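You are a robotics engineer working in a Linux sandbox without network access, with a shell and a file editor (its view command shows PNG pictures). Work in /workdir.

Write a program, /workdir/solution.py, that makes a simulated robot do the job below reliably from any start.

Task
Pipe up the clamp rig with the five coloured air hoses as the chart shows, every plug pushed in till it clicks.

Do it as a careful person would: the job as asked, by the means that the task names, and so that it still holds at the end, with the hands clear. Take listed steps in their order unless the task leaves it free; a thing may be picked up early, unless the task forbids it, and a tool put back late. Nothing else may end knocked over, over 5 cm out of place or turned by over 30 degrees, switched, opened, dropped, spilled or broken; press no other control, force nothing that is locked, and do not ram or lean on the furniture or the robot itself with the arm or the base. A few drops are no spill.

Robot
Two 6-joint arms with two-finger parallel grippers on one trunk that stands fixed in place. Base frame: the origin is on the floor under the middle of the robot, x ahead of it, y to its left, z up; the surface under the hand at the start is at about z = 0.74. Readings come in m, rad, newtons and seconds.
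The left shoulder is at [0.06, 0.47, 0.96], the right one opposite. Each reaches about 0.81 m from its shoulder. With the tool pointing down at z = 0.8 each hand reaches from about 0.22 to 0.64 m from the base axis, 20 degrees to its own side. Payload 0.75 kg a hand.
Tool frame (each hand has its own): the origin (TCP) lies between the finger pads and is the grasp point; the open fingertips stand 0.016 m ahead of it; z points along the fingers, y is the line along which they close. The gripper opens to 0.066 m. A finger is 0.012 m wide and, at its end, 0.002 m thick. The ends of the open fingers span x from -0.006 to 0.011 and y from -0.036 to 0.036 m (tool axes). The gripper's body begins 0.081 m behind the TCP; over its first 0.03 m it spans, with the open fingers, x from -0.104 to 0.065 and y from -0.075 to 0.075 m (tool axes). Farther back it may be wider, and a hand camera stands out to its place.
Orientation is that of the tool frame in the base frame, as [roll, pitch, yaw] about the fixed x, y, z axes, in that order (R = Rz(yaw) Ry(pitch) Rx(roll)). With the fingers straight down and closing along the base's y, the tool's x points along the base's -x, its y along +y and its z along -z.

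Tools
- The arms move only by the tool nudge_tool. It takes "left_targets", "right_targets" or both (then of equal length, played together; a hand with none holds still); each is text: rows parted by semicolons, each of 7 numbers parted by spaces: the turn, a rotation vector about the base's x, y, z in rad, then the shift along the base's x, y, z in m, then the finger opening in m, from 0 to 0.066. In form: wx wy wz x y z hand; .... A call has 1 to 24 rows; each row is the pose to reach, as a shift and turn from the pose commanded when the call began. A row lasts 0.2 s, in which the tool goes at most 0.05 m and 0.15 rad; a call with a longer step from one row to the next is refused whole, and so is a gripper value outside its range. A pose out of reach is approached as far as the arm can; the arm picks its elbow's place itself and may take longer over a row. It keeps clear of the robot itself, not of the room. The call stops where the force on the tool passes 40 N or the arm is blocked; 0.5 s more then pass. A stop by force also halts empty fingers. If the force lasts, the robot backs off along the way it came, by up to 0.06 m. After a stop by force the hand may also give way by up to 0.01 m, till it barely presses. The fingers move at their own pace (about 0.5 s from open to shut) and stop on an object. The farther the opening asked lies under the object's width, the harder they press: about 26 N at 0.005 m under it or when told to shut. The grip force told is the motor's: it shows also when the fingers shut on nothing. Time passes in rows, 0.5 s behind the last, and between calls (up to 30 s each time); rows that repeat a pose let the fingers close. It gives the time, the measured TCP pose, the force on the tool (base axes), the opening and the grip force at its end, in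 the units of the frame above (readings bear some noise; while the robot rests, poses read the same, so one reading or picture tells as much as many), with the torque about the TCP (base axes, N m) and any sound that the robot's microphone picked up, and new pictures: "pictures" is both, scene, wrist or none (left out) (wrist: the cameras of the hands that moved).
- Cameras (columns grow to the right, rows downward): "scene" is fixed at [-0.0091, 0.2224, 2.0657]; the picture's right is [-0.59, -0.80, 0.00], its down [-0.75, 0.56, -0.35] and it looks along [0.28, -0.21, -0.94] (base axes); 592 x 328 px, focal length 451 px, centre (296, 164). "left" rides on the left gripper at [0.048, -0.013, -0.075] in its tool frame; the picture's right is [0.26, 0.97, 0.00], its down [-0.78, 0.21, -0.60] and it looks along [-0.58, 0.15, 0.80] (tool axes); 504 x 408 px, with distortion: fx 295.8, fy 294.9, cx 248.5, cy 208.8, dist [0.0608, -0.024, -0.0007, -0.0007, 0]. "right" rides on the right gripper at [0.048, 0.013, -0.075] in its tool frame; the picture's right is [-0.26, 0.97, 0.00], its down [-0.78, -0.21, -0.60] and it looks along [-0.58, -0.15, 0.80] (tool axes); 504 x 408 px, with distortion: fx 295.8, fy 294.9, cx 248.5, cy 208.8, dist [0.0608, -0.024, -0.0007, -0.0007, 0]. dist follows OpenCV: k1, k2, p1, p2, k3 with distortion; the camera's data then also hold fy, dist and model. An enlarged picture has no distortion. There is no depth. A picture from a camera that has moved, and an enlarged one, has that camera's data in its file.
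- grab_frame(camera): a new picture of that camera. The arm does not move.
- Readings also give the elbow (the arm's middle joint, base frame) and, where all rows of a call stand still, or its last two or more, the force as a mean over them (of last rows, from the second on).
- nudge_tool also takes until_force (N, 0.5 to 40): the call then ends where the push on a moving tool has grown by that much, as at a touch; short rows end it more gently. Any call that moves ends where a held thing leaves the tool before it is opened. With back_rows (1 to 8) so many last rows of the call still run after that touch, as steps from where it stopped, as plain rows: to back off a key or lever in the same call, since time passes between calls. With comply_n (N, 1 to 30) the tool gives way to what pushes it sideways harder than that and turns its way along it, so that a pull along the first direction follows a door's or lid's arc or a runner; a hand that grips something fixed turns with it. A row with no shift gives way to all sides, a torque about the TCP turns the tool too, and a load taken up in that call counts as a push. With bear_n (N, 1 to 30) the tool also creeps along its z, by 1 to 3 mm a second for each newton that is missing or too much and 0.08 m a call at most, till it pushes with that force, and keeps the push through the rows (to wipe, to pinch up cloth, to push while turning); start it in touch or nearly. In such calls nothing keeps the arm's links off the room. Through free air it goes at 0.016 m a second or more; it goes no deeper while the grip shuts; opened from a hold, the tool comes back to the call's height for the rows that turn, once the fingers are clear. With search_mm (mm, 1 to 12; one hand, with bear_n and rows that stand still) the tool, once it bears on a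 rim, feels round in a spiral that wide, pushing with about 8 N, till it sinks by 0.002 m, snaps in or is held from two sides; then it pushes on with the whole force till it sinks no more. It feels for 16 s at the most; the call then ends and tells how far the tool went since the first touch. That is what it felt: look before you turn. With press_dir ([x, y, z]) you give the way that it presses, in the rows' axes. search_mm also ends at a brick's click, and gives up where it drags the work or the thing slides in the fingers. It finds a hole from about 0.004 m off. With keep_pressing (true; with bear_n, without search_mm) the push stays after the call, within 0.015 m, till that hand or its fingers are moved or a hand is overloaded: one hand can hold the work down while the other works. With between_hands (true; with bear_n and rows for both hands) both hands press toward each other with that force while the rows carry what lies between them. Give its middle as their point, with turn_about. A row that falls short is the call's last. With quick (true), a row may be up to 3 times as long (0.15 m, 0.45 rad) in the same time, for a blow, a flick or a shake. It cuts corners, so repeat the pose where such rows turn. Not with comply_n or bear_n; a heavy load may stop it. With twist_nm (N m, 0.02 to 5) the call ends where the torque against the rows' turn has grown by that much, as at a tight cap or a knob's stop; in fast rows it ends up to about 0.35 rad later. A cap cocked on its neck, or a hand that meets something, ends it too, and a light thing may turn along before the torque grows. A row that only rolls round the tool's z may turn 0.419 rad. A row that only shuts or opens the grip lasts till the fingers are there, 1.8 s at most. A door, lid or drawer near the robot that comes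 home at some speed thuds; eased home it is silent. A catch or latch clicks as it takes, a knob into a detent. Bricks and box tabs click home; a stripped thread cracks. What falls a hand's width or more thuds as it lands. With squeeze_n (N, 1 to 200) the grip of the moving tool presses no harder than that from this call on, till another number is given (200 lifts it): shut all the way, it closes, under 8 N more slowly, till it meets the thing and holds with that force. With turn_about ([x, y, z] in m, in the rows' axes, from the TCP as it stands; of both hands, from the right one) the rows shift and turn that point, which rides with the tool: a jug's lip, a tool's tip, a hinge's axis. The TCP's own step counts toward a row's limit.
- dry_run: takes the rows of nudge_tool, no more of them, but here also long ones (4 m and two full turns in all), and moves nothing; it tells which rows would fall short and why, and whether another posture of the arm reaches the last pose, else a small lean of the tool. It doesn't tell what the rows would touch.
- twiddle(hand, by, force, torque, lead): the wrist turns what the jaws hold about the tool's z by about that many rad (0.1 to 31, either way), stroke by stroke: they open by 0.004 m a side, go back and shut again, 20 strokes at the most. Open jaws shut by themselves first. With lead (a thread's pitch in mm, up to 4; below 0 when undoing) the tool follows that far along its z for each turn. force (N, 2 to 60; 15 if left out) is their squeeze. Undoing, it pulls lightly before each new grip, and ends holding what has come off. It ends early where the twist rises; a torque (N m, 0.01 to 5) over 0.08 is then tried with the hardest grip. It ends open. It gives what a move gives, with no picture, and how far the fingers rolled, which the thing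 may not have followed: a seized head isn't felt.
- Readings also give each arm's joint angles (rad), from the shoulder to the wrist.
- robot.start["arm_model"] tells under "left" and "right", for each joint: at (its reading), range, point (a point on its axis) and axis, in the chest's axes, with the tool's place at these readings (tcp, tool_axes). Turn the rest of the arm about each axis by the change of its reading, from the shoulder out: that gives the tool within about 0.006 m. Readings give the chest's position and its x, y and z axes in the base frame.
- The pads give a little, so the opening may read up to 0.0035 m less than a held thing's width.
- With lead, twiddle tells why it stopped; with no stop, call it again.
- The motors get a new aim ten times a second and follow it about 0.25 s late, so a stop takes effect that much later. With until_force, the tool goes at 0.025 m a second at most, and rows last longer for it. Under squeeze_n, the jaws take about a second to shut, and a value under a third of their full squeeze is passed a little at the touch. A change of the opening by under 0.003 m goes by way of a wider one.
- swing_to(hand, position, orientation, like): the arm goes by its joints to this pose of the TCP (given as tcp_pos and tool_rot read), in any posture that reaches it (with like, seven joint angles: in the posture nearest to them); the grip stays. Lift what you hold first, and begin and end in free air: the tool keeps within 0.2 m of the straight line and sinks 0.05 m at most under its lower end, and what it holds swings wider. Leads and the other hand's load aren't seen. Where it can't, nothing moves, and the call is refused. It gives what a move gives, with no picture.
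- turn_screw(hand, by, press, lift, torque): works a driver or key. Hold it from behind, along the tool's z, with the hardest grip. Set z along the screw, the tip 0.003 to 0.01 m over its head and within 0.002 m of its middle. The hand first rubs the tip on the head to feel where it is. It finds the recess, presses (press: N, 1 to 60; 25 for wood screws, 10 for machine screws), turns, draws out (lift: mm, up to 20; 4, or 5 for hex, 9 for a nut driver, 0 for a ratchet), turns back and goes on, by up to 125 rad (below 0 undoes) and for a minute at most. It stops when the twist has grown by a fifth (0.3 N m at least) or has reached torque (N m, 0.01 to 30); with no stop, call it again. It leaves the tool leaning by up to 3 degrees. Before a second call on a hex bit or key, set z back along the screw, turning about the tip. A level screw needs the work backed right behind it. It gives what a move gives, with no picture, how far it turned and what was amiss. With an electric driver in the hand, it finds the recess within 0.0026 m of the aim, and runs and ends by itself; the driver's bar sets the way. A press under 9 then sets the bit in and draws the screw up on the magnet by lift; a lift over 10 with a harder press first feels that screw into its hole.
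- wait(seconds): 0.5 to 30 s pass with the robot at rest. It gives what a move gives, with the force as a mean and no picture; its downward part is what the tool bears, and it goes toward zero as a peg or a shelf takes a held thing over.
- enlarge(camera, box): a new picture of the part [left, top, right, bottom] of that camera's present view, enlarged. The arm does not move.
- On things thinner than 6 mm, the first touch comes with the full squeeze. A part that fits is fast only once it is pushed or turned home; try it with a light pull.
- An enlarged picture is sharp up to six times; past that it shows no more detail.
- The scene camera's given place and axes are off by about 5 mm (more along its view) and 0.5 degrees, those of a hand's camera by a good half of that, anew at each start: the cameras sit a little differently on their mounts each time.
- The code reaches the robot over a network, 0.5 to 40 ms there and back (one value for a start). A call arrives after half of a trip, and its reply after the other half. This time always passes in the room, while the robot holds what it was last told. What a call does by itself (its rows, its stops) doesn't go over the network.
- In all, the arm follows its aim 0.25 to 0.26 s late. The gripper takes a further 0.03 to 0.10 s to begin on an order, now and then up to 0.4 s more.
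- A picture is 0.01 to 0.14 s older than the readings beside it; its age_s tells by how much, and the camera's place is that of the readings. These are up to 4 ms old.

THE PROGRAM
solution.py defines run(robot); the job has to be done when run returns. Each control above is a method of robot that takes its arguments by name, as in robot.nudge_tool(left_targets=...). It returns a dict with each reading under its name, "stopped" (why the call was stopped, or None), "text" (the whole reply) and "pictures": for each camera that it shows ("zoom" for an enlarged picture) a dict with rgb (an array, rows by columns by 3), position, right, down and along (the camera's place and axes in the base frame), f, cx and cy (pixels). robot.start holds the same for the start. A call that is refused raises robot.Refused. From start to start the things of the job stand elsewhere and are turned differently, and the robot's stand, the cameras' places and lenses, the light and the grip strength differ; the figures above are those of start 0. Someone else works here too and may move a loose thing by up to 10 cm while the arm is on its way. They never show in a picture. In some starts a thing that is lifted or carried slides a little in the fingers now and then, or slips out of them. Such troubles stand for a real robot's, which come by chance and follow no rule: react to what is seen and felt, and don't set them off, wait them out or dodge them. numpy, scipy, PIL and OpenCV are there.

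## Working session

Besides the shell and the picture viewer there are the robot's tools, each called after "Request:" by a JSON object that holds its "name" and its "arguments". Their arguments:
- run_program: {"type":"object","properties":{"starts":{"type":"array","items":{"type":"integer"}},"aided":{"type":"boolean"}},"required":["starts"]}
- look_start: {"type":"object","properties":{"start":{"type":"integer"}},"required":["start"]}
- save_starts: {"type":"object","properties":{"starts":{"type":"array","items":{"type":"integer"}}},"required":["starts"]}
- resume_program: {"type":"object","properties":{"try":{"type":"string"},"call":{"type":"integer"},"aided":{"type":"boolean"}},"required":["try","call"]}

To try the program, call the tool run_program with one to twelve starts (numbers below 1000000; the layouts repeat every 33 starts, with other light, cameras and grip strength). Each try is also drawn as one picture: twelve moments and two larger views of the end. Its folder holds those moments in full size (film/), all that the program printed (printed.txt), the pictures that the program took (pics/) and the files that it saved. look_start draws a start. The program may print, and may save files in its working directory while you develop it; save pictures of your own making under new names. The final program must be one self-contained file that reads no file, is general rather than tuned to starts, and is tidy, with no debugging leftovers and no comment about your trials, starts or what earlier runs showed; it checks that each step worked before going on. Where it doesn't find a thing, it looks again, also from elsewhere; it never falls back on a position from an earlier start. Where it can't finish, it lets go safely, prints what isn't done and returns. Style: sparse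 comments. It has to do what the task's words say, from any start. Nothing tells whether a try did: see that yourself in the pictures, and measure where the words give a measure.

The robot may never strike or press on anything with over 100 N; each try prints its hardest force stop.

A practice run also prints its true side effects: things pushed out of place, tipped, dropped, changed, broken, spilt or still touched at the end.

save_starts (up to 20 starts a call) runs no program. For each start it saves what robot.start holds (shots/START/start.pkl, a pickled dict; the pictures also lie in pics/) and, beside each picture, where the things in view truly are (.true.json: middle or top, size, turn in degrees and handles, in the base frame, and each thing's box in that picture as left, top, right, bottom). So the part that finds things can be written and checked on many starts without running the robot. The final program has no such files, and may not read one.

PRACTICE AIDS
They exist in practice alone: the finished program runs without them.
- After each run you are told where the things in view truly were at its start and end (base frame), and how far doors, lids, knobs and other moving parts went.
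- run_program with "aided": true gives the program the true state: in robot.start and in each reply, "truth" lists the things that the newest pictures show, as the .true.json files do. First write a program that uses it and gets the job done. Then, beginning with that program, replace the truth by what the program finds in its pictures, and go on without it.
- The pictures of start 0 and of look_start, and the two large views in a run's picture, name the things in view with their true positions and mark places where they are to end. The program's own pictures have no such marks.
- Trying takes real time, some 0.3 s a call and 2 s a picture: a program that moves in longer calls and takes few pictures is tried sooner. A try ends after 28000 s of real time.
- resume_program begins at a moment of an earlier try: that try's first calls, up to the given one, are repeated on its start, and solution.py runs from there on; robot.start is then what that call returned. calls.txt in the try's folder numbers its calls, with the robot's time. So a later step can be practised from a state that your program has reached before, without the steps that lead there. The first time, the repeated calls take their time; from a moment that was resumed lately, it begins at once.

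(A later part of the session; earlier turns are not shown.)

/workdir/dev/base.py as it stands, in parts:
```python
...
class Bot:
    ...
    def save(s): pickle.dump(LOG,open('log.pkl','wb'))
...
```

Request:
{"name": "run_program", "arguments": {"starts": [330,331,332,333,334,335,336,337,338,339,340], "aided": false}}

```text
start 330: the program ran to its end; ended at 843 s after 576 calls; force stops 0; side effects: none; picture: runs/037_start330/film.png
truly, at the start (base frame, m): red air hose middle [0.536, -0.268, 0.744]; red hose plug middle [0.44, -0.326, 0.748], turned -154.0 degrees; red hose plug middle [0.425, -0.287, 0.747], turned -158.0 degrees; blue air hose middle [0.496, 0.279, 0.744]; blue hose plug middle [0.389, 0.312, 0.747], turned 151.0 degrees; blue hose plug middle [0.409, 0.349, 0.747], turned 153.0 degrees; yellow air hose middle [0.399, -0.344, 0.744]; yellow hose plug middle [0.295, -0.336, 0.747], turned -180.0 degrees; yellow hose plug middle [0.296, -0.294, 0.748], turned 178.0 degrees; green air hose middle [0.418, 0.157, 0.744]; green hose plug middle [0.305, 0.174, 0.747], turned 146.0 degrees; green hose plug middle [0.329, 0.209, 0.747], turned 144.0 degrees; white air hose middle [0.271, -0.177, 0.744]; white hose plug middle [0.25, -0.067, 0.747], turned 89.0 degrees; white hose plug middle [0.292, -0.067, 0.747], turned 91.0 degrees
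truly, at the end (base frame, m): red air hose middle [0.518, 0.048, 0.914]; red hose plug middle [0.518, 0.095, 0.81], turned 129.0 degrees; red hose plug middle [0.518, 0.011, 0.8], turned -121.0 degrees; blue air hose middle [0.473, -0.013, 0.904]; blue hose plug middle [0.518, -0.037, 0.801], turned 90.0 degrees; blue hose plug middle [0.41, -0.017, 0.8], turned -69.0 degrees; yellow air hose middle [0.473, -0.028, 0.901]; yellow hose plug middle [0.518, -0.085, 0.8], turned 60.0 degrees; yellow hose plug middle [0.41, 0.036, 0.8], turned -92.0 degrees; green air hose middle [0.464, -0.092, 0.899]; green hose plug middle [0.518, -0.133, 0.801], turned 84.0 degrees; green hose plug middle [0.41, -0.108, 0.8], turned -35.0 degrees; white air hose middle [0.466, -0.172, 0.899]; white hose plug middle [0.411, -0.162, 0.8], turned 92.0 degrees; white hose plug middle [0.518, -0.181, 0.8], turned 53.0 degrees
red hose: the plug in the right hand can't be brought to its port
red hose: the plug in the right hand can't be brought to its port
red hose: the plug in the right hand can't be brought to its port
All five hoses have clicked in at both ends.

start 331: the program ran to its end; ended at 723 s after 496 calls; force stops 0; side effects: none; picture: runs/037_start331/film.png
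truly, at the start (base frame, m): red air hose middle [0.467, -0.302, 0.744]; red hose plug middle [0.36, -0.271, 0.747], turned 153.0 degrees; red hose plug middle [0.379, -0.234, 0.747], turned 154.0 degrees; blue air hose middle [0.442, 0.375, 0.744]; blue hose plug middle [0.339, 0.33, 0.747], turned -168.0 degrees; blue hose plug middle [0.33, 0.371, 0.747], turned -167.0 degrees; yellow air hose middle [0.431, -0.372, 0.744]; yellow hose plug middle [0.321, -0.39, 0.747], turned 178.0 degrees; yellow hose plug middle [0.322, -0.348, 0.747], turned 179.0 degrees; green air hose middle [0.39, 0.275, 0.744]; green hose plug middle [0.279, 0.26, 0.747], turned 176.0 degrees; green hose plug middle [0.281, 0.302, 0.747], turned 177.0 degrees; white air hose middle [0.261, -0.09, 0.744]; hose chart middle [0.772, 0.004, 0.873], turned -77.0 degrees
truly, at the end (base frame, m): red air hose middle [0.529, 0.1, 0.914]; red hose plug middle [0.518, 0.061, 0.8], turned 27.0 degrees; red hose plug middle [0.518, 0.145, 0.81], turned -32.0 degrees; blue air hose middle [0.475, 0.041, 0.902]; blue hose plug middle [0.518, 0.013, 0.8], turned 93.0 degrees; blue hose plug middle [0.41, 0.033, 0.8], turned -74.0 degrees; yellow air hose middle [0.474, 0.031, 0.902]; yellow hose plug middle [0.518, -0.035, 0.8], turned 69.0 degrees; yellow hose plug middle [0.41, 0.087, 0.8], turned -101.0 degrees; green air hose middle [0.47, -0.06, 0.907]; green hose plug middle [0.518, -0.083, 0.8], turned 88.0 degrees; green hose plug middle [0.41, -0.057, 0.801], turned -13.0 degrees; white air hose middle [0.462, -0.124, 0.899]; white hose plug middle [0.41, -0.111, 0.8], turned 128.0 degrees; white hose plug middle [0.518, -0.131, 0.8], turned 74.0 degrees
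All five hoses have clicked in at both ends.

start 332: the program ran to its end; ended at 904 s after 625 calls; force stops 0; side effects: none; picture: runs/037_start332/film.png
truly, at the start (base frame, m): red air hose middle [0.404, -0.197, 0.784]; red hose plug middle [0.341, -0.266, 0.748], turned 147.0 degrees; red hose plug middle [0.317, -0.232, 0.748], turned 147.0 degrees; blue air hose middle [0.421, 0.245, 0.744]; blue hose plug middle [0.32, 0.292, 0.747], turned 144.0 degrees; blue hose plug middle [0.344, 0.326, 0.747], turned 144.0 degrees; yellow air hose middle [0.526, -0.375, 0.744]; yellow hose plug middle [0.439, -0.446, 0.747], turned -152.0 degrees; yellow hose plug middle [0.419, -0.409, 0.747], turned -151.0 degrees; green air hose middle [0.417, 0.131, 0.753]; green hose plug middle [0.308, 0.113, 0.748], turned -13.0 degrees; green hose plug middle [0.315, 0.155, 0.747], turned 172.0 degrees; white air hose middle [0.267, -0.142, 0.744]; white hose plug middle [0.263, -0.03, 0.747], turned 81.0 degrees; white hose plug middle [0.304, -0.037, 0.747], turned 81.0 degrees; hose chart middle [0.687, -0.023, 0.873], turned -87.0 degrees
truly, at the end (base frame, m): red air hose middle [0.523, 0.069, 0.906]; red hose plug middle [0.518, 0.012, 0.8], turned -92.0 degrees; red hose plug middle [0.518, 0.094, 0.81], turned -99.0 degrees; blue air hose middle [0.459, -0.019, 0.906]; blue hose plug middle [0.41, -0.017, 0.8], turned -78.0 degrees; blue hose plug middle [0.517, -0.037, 0.8], turned -54.0 degrees; yellow air hose middle [0.469, -0.016, 0.897]; yellow hose plug middle [0.41, 0.037, 0.8], turned 117.0 degrees; yellow hose plug middle [0.518, -0.084, 0.8], turned 61.0 degrees; green air hose middle [0.472, -0.108, 0.903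]; green hose plug middle [0.518, -0.132, 0.8], turned 138.0 degrees; green hose plug middle [0.41, -0.107, 0.801], turned -23.0 degrees; white air hose middle [0.458, -0.185, 0.898]; white hose plug middle [0.411, -0.162, 0.8], turned -167.0 degrees; white hose plug middle [0.517, -0.181, 0.8], turned 62.0 degrees
red hose: port P is hidden
red hose: the plug in the right hand can't be brought to its port
red hose: the plug in the left hand didn't click into port S
green hose: something is in the way to the green plug
All five hoses have clicked in at both ends.

start 333: the program ran to its end; ended at 908 s after 599 calls; force stops 0; side effects: none; picture: runs/037_start333/film.png
truly, at the start (base frame, m): red air hose middle [0.467, -0.274, 0.744]; red hose plug middle [0.356, -0.286, 0.747], turned 175.0 degrees; red hose plug middle [0.36, -0.244, 0.747], turned 176.0 degrees; blue air hose middle [0.393, 0.318, 0.744]; blue hose plug middle [0.287, 0.358, 0.747], turned 148.0 degrees; blue hose plug middle [0.311, 0.391, 0.747], turned 155.0 degrees; yellow air hose middle [0.365, -0.373, 0.744]; yellow hose plug middle [0.258, -0.34, 0.747], turned 152.0 degrees; yellow hose plug middle [0.277, -0.303, 0.747], turned 153.0 degrees; green air hose middle [0.408, 0.237, 0.746]; green hose plug middle [0.3, 0.232, 0.75], turned 26.0 degrees; green hose plug middle [0.305, 0.267, 0.748], turned 141.0 degrees; white air hose middle [0.229, -0.071, 0.744]; white hose plug middle [0.229, 0.041, 0.747], turned 78.0 degrees; white hose plug middle [0.27, 0.033, 0.747], turned 79.0 degrees; hose chart middle [0.677, 0.112, 0.873], turned -81.0 degrees
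truly, at the end (base frame, m): red air hose middle [0.474, 0.099, 0.914]; red hose plug middle [0.468, 0.061, 0.8], turned 78.0 degrees; red hose plug middle [0.468, 0.145, 0.81], turned -73.0 degrees; blue air hose middle [0.412, 0.016, 0.908]; blue hose plug middle [0.36, 0.033, 0.8], turned -81.0 degrees; blue hose plug middle [0.468, 0.013, 0.8], turned -131.0 degrees; yellow air hose middle [0.432, 0.035, 0.897]; yellow hose plug middle [0.468, -0.035, 0.8], turned 62.0 degrees; yellow hose plug middle [0.36, 0.087, 0.8], turned -112.0 degrees; green air hose middle [0.412, -0.069, 0.907]; green hose plug middle [0.468, -0.083, 0.8], turned 117.0 degrees; green hose plug middle [0.36, -0.058, 0.8], turned 152.0 degrees; white air hose middle [0.412, -0.116, 0.901]; white hose plug middle [0.36, -0.112, 0.8], turned 132.0 degrees; white hose plug middle [0.467, -0.131, 0.8], turned 102.0 degrees
green hose: the plug in the left hand hangs its hose so that the far plug can't be gripped
All five hoses have clicked in at both ends.

start 334: the program ran to its end; ended at 816 s after 551 calls; force stops 0; side effects: none; picture: runs/037_start334/film.png
truly, at the start (base frame, m): red air hose middle [0.373, -0.295, 0.744]; red hose plug middle [0.268, -0.258, 0.747], turned 150.0 degrees; red hose plug middle [0.288, -0.224, 0.748], turned 91.0 degrees; blue air hose middle [0.381, 0.27, 0.744]; blue hose plug middle [0.27, 0.295, 0.747], turned 150.0 degrees; blue hose plug middle [0.291, 0.332, 0.747], turned 149.0 degrees; yellow air hose middle [0.443, -0.44, 0.744]; yellow hose plug middle [0.332, -0.428, 0.747], turned 163.0 degrees; yellow hose plug middle [0.344, -0.388, 0.747], turned 164.0 degrees; green air hose middle [0.557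, 0.206, 0.744]; green hose plug middle [0.447, 0.184, 0.747], turned -180.0 degrees; green hose plug middle [0.447, 0.226, 0.747], turned 170.0 degrees; white air hose middle [0.287, -0.173, 0.744]; white hose plug middle [0.281, -0.078, 0.747], turned 73.0 degrees; white hose plug middle [0.321, -0.09, 0.747], turned 68.0 degrees
truly, at the end (base frame, m): red air hose middle [0.525, 0.044, 0.913]; red hose plug middle [0.518, 0.011, 0.8], turned 20.0 degrees; red hose plug middle [0.518, 0.095, 0.81], turned -88.0 degrees; blue air hose middle [0.471, -0.005, 0.901]; blue hose plug middle [0.518, -0.037, 0.8], turned 91.0 degrees; blue hose plug middle [0.41, -0.017, 0.801], turned -72.0 degrees; yellow air hose middle [0.472, -0.021, 0.903]; yellow hose plug middle [0.517, -0.085, 0.8], turned 67.0 degrees; yellow hose plug middle [0.41, 0.037, 0.8], turned -87.0 degrees; green air hose middle [0.469, -0.11, 0.907]; green hose plug middle [0.518, -0.133, 0.8], turned 104.0 degrees; green hose plug middle [0.41, -0.107, 0.8], turned -16.0 degrees; white air hose middle [0.444, -0.181, 0.88]; white hose plug middle [0.411, -0.162, 0.8], turned -134.0 degrees; white hose plug middle [0.518, -0.181, 0.8], turned 71.0 degrees
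yellow hose: something is in the way to the yellow plug
yellow hose: something is in the way to the yellow plug
All five hoses have clicked in at both ends.

start 335: the program ran to its end; ended at 820 s after 562 calls; force stops 0; side effects: none; picture: runs/037_start335/film.png
truly, at the start (base frame, m): red air hose middle [0.522, -0.276, 0.749]; red hose plug middle [0.45, -0.333, 0.747], turned -141.0 degrees; red hose plug middle [0.426, -0.299, 0.748], turned -140.0 degrees; blue air hose middle [0.49, 0.353, 0.744]; blue hose plug middle [0.381, 0.33, 0.747], turned -180.0 degrees; blue hose plug middle [0.38, 0.372, 0.747], turned -178.0 degrees; yellow air hose middle [0.541, -0.474, 0.744]; yellow hose plug middle [0.429, -0.487, 0.747], turned 176.0 degrees; yellow hose plug middle [0.432, -0.445, 0.747], turned 176.0 degrees; green air hose middle [0.377, 0.146, 0.744]; green hose plug middle [0.272, 0.103, 0.747], turned 174.0 degrees; green hose plug middle [0.277, 0.144, 0.747], turned 172.0 degrees; white air hose middle [0.302, -0.108, 0.744]; white hose plug middle [0.284, 0.003, 0.747], turned 87.0 degrees; white hose plug middle [0.326, 0.002, 0.747], turned 89.0 degrees; hose chart middle [0.711, -0.143, 0.873], turned -108.0 degrees
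truly, at the end (base frame, m): red air hose middle [0.53, 0.053, 0.897]; red hose plug middle [0.518, 0.095, 0.811], turned 85.0 degrees; red hose plug middle [0.518, 0.012, 0.8], turned 62.0 degrees; blue air hose middle [0.473, -0.013, 0.904]; blue hose plug middle [0.518, -0.037, 0.8], turned 90.0 degrees; blue hose plug middle [0.41, -0.016, 0.801], turned -77.0 degrees; yellow air hose middle [0.457, -0.023, 0.896]; yellow hose plug middle [0.41, 0.037, 0.8], turned 114.0 degrees; yellow hose plug middle [0.518, -0.085, 0.8], turned 68.0 degrees; green air hose middle [0.459, -0.09, 0.897]; green hose plug middle [0.518, -0.133, 0.8], turned 75.0 degrees; green hose plug middle [0.41, -0.107, 0.8], turned -13.0 degrees; white air hose middle [0.465, -0.166, 0.908]; white hose plug middle [0.518, -0.181, 0.8], turned 68.0 degrees; white hose plug middle [0.41, -0.162, 0.8], turned 77.0 degrees
yellow hose: the plug in the right hand is not held
yellow hose: a move was stopped: stopped in row 1 (right hand): the held thing left the tool; the commanded pose is now the measured one
All five hoses have clicked in at both ends.

start 336: the program ran to its end; ended at 1525 s after 876 calls; force stops 0; side effects: none; picture: runs/037_start336/film.png
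truly, at the start (base frame, m): red air hose middle [0.368, -0.261, 0.744]; red hose plug middle [0.272, -0.258, 0.747], turned -176.0 degrees; red hose plug middle [0.269, -0.216, 0.747], turned 178.0 degrees; blue air hose middle [0.401, 0.381, 0.744]; blue hose plug middle [0.32, 0.305, 0.747], turned -148.0 degrees; blue hose plug middle [0.297, 0.34, 0.747], turned -147.0 degrees; yellow air hose middle [0.444, -0.454, 0.744]; yellow hose plug middle [0.333, -0.436, 0.747], turned 160.0 degrees; yellow hose plug middle [0.348, -0.397, 0.747], turned 161.0 degrees; green air hose middle [0.423, 0.192, 0.744]; green hose plug middle [0.313, 0.173, 0.747], turned 178.0 degrees; green hose plug middle [0.314, 0.215, 0.747], turned 179.0 degrees; white air hose middle [0.276, -0.127, 0.744]; white hose plug middle [0.228, -0.032, 0.747], turned 118.0 degrees; white hose plug middle [0.265, -0.013, 0.747], turned 117.0 degrees; hose chart middle [0.701, -0.089, 0.873], turned -103.0 degrees
truly, at the end (base frame, m): red air hose middle [0.462, 0.033, 0.902]; red hose plug middle [0.468, 0.011, 0.8], turned 13.0 degrees; red hose plug middle [0.468, 0.095, 0.81], turned -67.0 degrees; blue air hose middle [0.418, -0.019, 0.907]; blue hose plug middle [0.468, -0.037, 0.8], turned 101.0 degrees; blue hose plug middle [0.36, -0.017, 0.8], turned -28.0 degrees; yellow air hose middle [0.43, -0.016, 0.898]; yellow hose plug middle [0.468, -0.085, 0.8], turned 70.0 degrees; yellow hose plug middle [0.36, 0.037, 0.8], turned -114.0 degrees; green air hose middle [0.42, -0.112, 0.908]; green hose plug middle [0.468, -0.133, 0.8], turned 87.0 degrees; green hose plug middle [0.361, -0.108, 0.8], turned -16.0 degrees; white air hose middle [0.425, -0.186, 0.904]; white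 hose plug middle [0.468, -0.18, 0.8], turned 67.0 degrees; white hose plug middle [0.36, -0.162, 0.8], turned 48.0 degrees
yellow hose: a move was stopped: stopped in row 8 (right hand): the held thing left the tool; the commanded pose is now the measured one
yellow hose: the plug in the right hand is not held
yellow hose: a move was stopped: stopped in row 1 (right hand): the held thing left the tool; the commanded pose is now the measured one
white hose: no loose white plug was found that can be gripped
white hose: the plug in the right hand hangs by its hose and has to be set down
white hose: no loose white plug was found that can be gripped
white hose: the right arm can't reach that far
white hose: the white plug is no longer where it was
white hose: no loose white plug was found that can be gripped
All five hoses have clicked in at both ends.

start 337: the program ran to its end; ended at 735 s after 490 calls; force stops 0; side effects: none; picture: runs/037_start337/film.png
truly, at the start (base frame, m): red air hose middle [0.485, -0.274, 0.744]; red hose plug middle [0.381, -0.315, 0.747], turned -170.0 degrees; red hose plug middle [0.374, -0.274, 0.747], turned -169.0 degrees; blue air hose middle [0.393, 0.375, 0.744]; blue hose plug middle [0.287, 0.339, 0.747], turned -173.0 degrees; blue hose plug middle [0.281, 0.38, 0.747], turned -171.0 degrees; yellow air hose middle [0.465, -0.473, 0.744]; yellow hose plug middle [0.36, -0.433, 0.747], turned 149.0 degrees; yellow hose plug middle [0.381, -0.398, 0.747], turned 149.0 degrees; green air hose middle [0.458, 0.241, 0.744]; green hose plug middle [0.364, 0.18, 0.747], turned -159.0 degrees; green hose plug middle [0.348, 0.219, 0.747], turned -157.0 degrees; white air hose middle [0.272, -0.098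, 0.744]; white hose plug middle [0.231, 0.005, 0.747], turned 102.0 degrees; white hose plug middle [0.272, 0.014, 0.747], turned 103.0 degrees
truly, at the end (base frame, m): red air hose middle [0.472, 0.045, 0.914]; red hose plug middle [0.468, 0.011, 0.8], turned 24.0 degrees; red hose plug middle [0.468, 0.095, 0.81], turned -90.0 degrees; blue air hose middle [0.422, -0.015, 0.904]; blue hose plug middle [0.468, -0.037, 0.8], turned 93.0 degrees; blue hose plug middle [0.36, -0.016, 0.8], turned -77.0 degrees; yellow air hose middle [0.432, -0.015, 0.897]; yellow hose plug middle [0.468, -0.085, 0.8], turned 69.0 degrees; yellow hose plug middle [0.36, 0.037, 0.8], turned -113.0 degrees; green air hose middle [0.42, -0.11, 0.907]; green hose plug middle [0.468, -0.133, 0.8], turned 88.0 degrees; green hose plug middle [0.36, -0.107, 0.8], turned -16.0 degrees; white air hose middle [0.411, -0.156, 0.907]; white hose plug middle [0.467, -0.181, 0.8], turned 102.0 degrees; white hose plug middle [0.36, -0.162, 0.8], turned 81.0 degrees
All five hoses have clicked in at both ends.

start 338: the program ran to its end; ended at 1159 s after 730 calls; force stops 1, the hardest at 40 N; side effects: none; picture: runs/037_start338/film.png
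truly, at the start (base frame, m): red air hose middle [0.374, -0.255, 0.744]; red hose plug middle [0.271, -0.234, 0.747], turned 170.0 degrees; red hose plug middle [0.279, -0.192, 0.747], turned 169.0 degrees; blue air hose middle [0.5, 0.351, 0.744]; blue hose plug middle [0.41, 0.285, 0.747], turned -155.0 degrees; blue hose plug middle [0.392, 0.323, 0.747], turned -154.0 degrees; yellow air hose middle [0.491, -0.365, 0.744]; yellow hose plug middle [0.384, -0.4, 0.747], turned -173.0 degrees; yellow hose plug middle [0.379, -0.358, 0.747], turned -172.0 degrees; green air hose middle [0.392, 0.154, 0.746]; green hose plug middle [0.294, 0.116, 0.747], turned 101.0 degrees; green hose plug middle [0.319, 0.149, 0.748], turned -39.0 degrees; white air hose middle [0.318, -0.099, 0.744]; white hose plug middle [0.272, 0.003, 0.747], turned 102.0 degrees; white hose plug middle [0.313, 0.013, 0.747], turned 104.0 degrees
truly, at the end (base frame, m): red air hose middle [0.509, 0.036, 0.911]; red hose plug middle [0.518, 0.011, 0.8], turned 7.0 degrees; red hose plug middle [0.518, 0.095, 0.811], turned -77.0 degrees; blue air hose middle [0.472, -0.017, 0.905]; blue hose plug middle [0.518, -0.037, 0.8], turned 97.0 degrees; blue hose plug middle [0.41, -0.017, 0.801], turned -70.0 degrees; yellow air hose middle [0.446, -0.035, 0.888]; yellow hose plug middle [0.411, 0.037, 0.801], turned 112.0 degrees; yellow hose plug middle [0.518, -0.085, 0.8], turned 69.0 degrees; green air hose middle [0.445, -0.078, 0.877]; green hose plug middle [0.518, -0.133, 0.8], turned 105.0 degrees; white air hose middle [0.464, -0.169, 0.908]; white hose plug middle [0.518, -0.181, 0.8], turned 55.0 degrees; white hose plug middle [0.41, -0.163, 0.8], turned 72.0 degrees
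green hose: the plug in the left hand hangs its hose so that the far plug can't be gripped
green hose: a move was stopped: stopped in row 1 (left hand): the force on the tool passed its limit at 40 N (the readings are from after the stop); the commanded pose is now the measured one
green hose: a move was stopped: stopped in row 4 (left hand): the held thing left the tool; the commanded pose is now the measured one
green hose: the plug in the left hand has to be laid down better
All five hoses have clicked in at both ends.

start 339: the program ran to its end; ended at 1564 s after 893 calls; force stops 0; side effects: none; picture: runs/037_start339/film.png
truly, at the start (base frame, m): red air hose middle [0.324, -0.319, 0.744]; red hose plug middle [0.213, -0.306, 0.747], turned 164.0 degrees; red hose plug middle [0.225, -0.266, 0.747], turned 163.0 degrees; blue air hose middle [0.35, 0.363, 0.744]; blue hose plug middle [0.254, 0.307, 0.747], turned -161.0 degrees; blue hose plug middle [0.239, 0.346, 0.747], turned -160.0 degrees; yellow air hose middle [0.473, -0.443, 0.744]; yellow hose plug middle [0.373, -0.395, 0.747], turned 141.0 degrees; yellow hose plug middle [0.395, -0.362, 0.749], turned 92.0 degrees; green air hose middle [0.485, 0.164, 0.744]; green hose plug middle [0.372, 0.163, 0.747], turned 168.0 degrees; green hose plug middle [0.381, 0.204, 0.747], turned 168.0 degrees; white air hose middle [0.272, -0.158, 0.744]; white hose plug middle [0.214, -0.071, 0.747], turned 128.0 degrees; white hose plug middle [0.248, -0.046, 0.747], turned 126.0 degrees; hose chart middle [0.688, -0.147, 0.873], turned -103.0 degrees
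truly, at the end (base frame, m): red air hose middle [0.475, 0.046, 0.914]; red hose plug middle [0.468, 0.011, 0.8], turned 27.0 degrees; red hose plug middle [0.468, 0.095, 0.81], turned -89.0 degrees; blue air hose middle [0.426, -0.008, 0.901]; blue hose plug middle [0.468, -0.037, 0.8], turned 93.0 degrees; blue hose plug middle [0.36, -0.017, 0.8], turned -83.0 degrees; yellow air hose middle [0.424, -0.02, 0.901]; yellow hose plug middle [0.468, -0.085, 0.8], turned 65.0 degrees; yellow hose plug middle [0.36, 0.037, 0.8], turned -113.0 degrees; green air hose middle [0.419, -0.112, 0.908]; green hose plug middle [0.468, -0.133, 0.8], turned 99.0 degrees; green hose plug middle [0.361, -0.108, 0.8], turned -4.0 degrees; white air hose middle [0.431, -0.161, 0.903]; white hose plug middle [0.468, -0.181, 0.8], turned 62.0 degrees; white hose plug middle [0.36, -0.162, 0.8], turned -13.0 degrees
white hose: no loose white plug was found that can be gripped
white hose: no loose white plug was found that can be gripped
white hose: the white hose wasn't caught
white hose: no loose white plug was found that can be gripped
white hose: no loose white plug was found that can be gripped
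white hose: the plug in the right hand hangs by its hose and has to be set down
All five hoses have clicked in at both ends.

start 340: the program ran to its end; ended at 1387 s after 816 calls; force stops 0; side effects: none; picture: runs/037_start340/film.png
truly, at the start (base frame, m): red air hose middle [0.354, -0.262, 0.745]; red hose plug middle [0.323, -0.231, 0.748], turned 33.0 degrees; red hose plug middle [0.301, -0.198, 0.748], turned -143.0 degrees; blue air hose middle [0.404, 0.253, 0.751]; blue hose plug middle [0.331, 0.335, 0.748], turned -58.0 degrees; blue hose plug middle [0.347, 0.347, 0.747], turned 134.0 degrees; yellow air hose middle [0.534, -0.408, 0.744]; yellow hose plug middle [0.433, -0.458, 0.747], turned -165.0 degrees; yellow hose plug middle [0.422, -0.417, 0.747], turned -164.0 degrees; green air hose middle [0.376, 0.249, 0.746]; green hose plug middle [0.301, 0.168, 0.748], turned 131.0 degrees; green hose plug middle [0.283, 0.189, 0.748], turned 145.0 degrees; white air hose middle [0.281, -0.169, 0.744]; white hose plug middle [0.269, -0.085, 0.747], turned 79.0 degrees; white hose plug middle [0.31, -0.094, 0.747], turned 83.0 degrees; hose chart middle [0.751, -0.164, 0.873], turned -87.0 degrees
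truly, at the end (base frame, m): red air hose middle [0.492, 0.027, 0.806]; red hose plug middle [0.518, 0.095, 0.81], turned -57.0 degrees; red hose plug middle [0.519, 0.011, 0.8], turned 78.0 degrees; blue air hose middle [0.46, -0.017, 0.907]; blue hose plug middle [0.41, -0.017, 0.8], turned -77.0 degrees; blue hose plug middle [0.518, -0.037, 0.8], turned -129.0 degrees; yellow air hose middle [0.47, -0.02, 0.895]; yellow hose plug middle [0.41, 0.036, 0.8], turned 77.0 degrees; yellow hose plug middle [0.518, -0.085, 0.8], turned 65.0 degrees; green air hose middle [0.47, -0.11, 0.907]; green hose plug middle [0.518, -0.133, 0.8], turned 87.0 degrees; green hose plug middle [0.41, -0.108, 0.801], turned -16.0 degrees; white air hose middle [0.449, -0.173, 0.879]; white hose plug middle [0.41, -0.162, 0.8], turned -125.0 degrees; white hose plug middle [0.518, -0.181, 0.8], turned 68.0 degrees
red hose: the plug in the right hand hangs its hose so that the far plug can't be gripped
red hose: the left arm can't reach that far
red hose: the left arm can't reach that far
red hose: port P is hidden
red hose: port P is hidden
red hose: port P is hidden
All five hoses have clicked in at both ends.
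```

View /workdir/runs/037_start338/film.png

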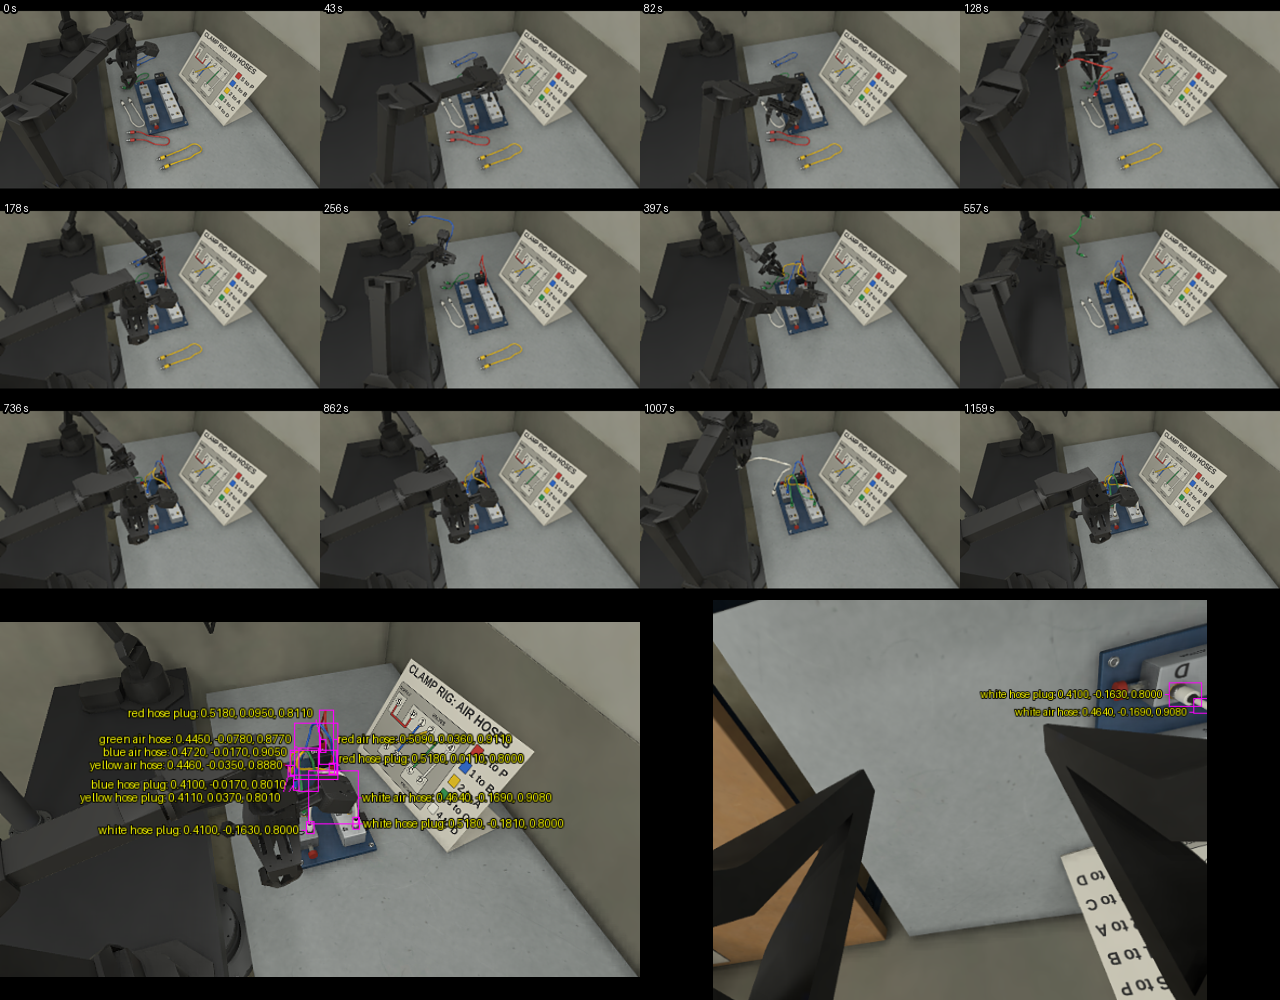

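View /workdir/runs/037_start340/film.png

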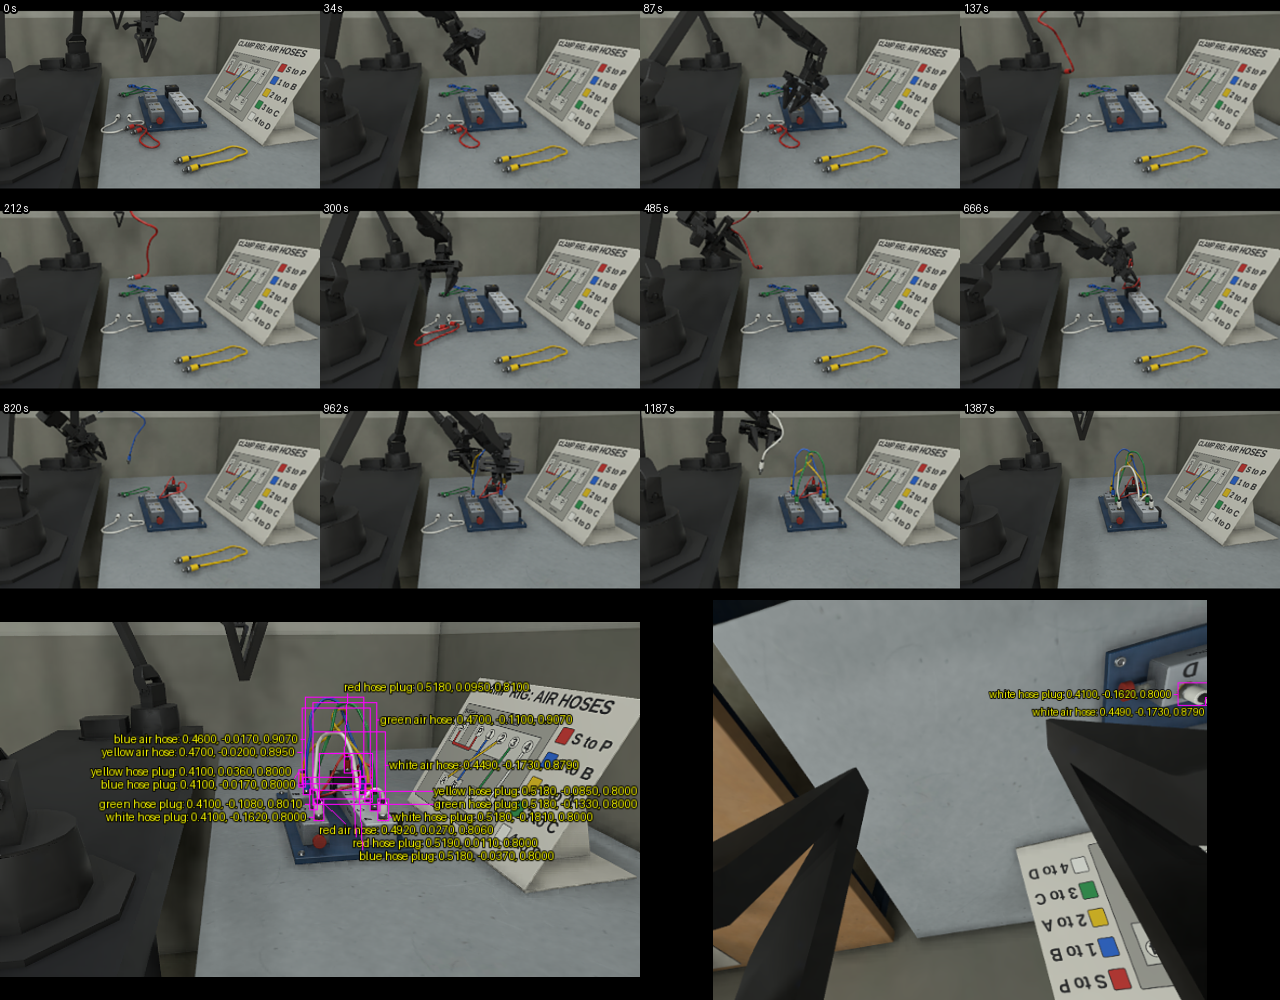

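```bash
cd /workdir; ls runs/037_start338 runs/037_start338/film; ls runs/037_start338/pics | tail -12; ls runs/037_start340/pics | tail -10; grep -n "force on the tool passed" runs/037_start338/calls.txt | cut -c1-300
```

```text
runs/037_start338:
calls.txt
film
film.png
pics
printed.txt
solution.py

runs/037_start338/film:
00_0s.png
01_43s.png
02_82s.png
03_128s.png
04_178s.png
05_256s.png
06_397s.png
07_557s.png
08_736s.png
09_862s.png
10_1007s.png
11_1159s.png
753_zoom.json
753_zoom.png
756_zoom.json
756_zoom.png
779_left.json
779_left.png
781_left.json
781_left.png
784_right.json
784_right.png
786_right.json
786_right.png
836_zoom.json
836_zoom.png
867_left.json
867_left.png
869_left.json
869_left.png
872_right.json
872_right.png
874_right.json
874_right.png
```

```bash
cd /workdir; python3 - <<'E'
from PIL import Image
fs=[f'runs/037_start338/pics/{n}.png' for n in('781_left','784_right','786_right')]+[f'runs/037_start340/pics/{n}.png' for n in('867_left','869_left','872_right')]
im=Image.new('RGB',(504*3,408*2))
for i,f in enumerate(fs): im.paste(Image.open(f).resize((504,408)),(504*(i%3),408*(i//3)))
im.save('dev/check037.png')
E
head -3 runs/037_start338/calls.txt | cut -c1-200; grep -n -i "stop" runs/037_start338/calls.txt | cut -c1-250
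```

```text
1 0.8 s nudge_tool
2 2.9 s nudge_tool
3 3.6 s swing_to
```

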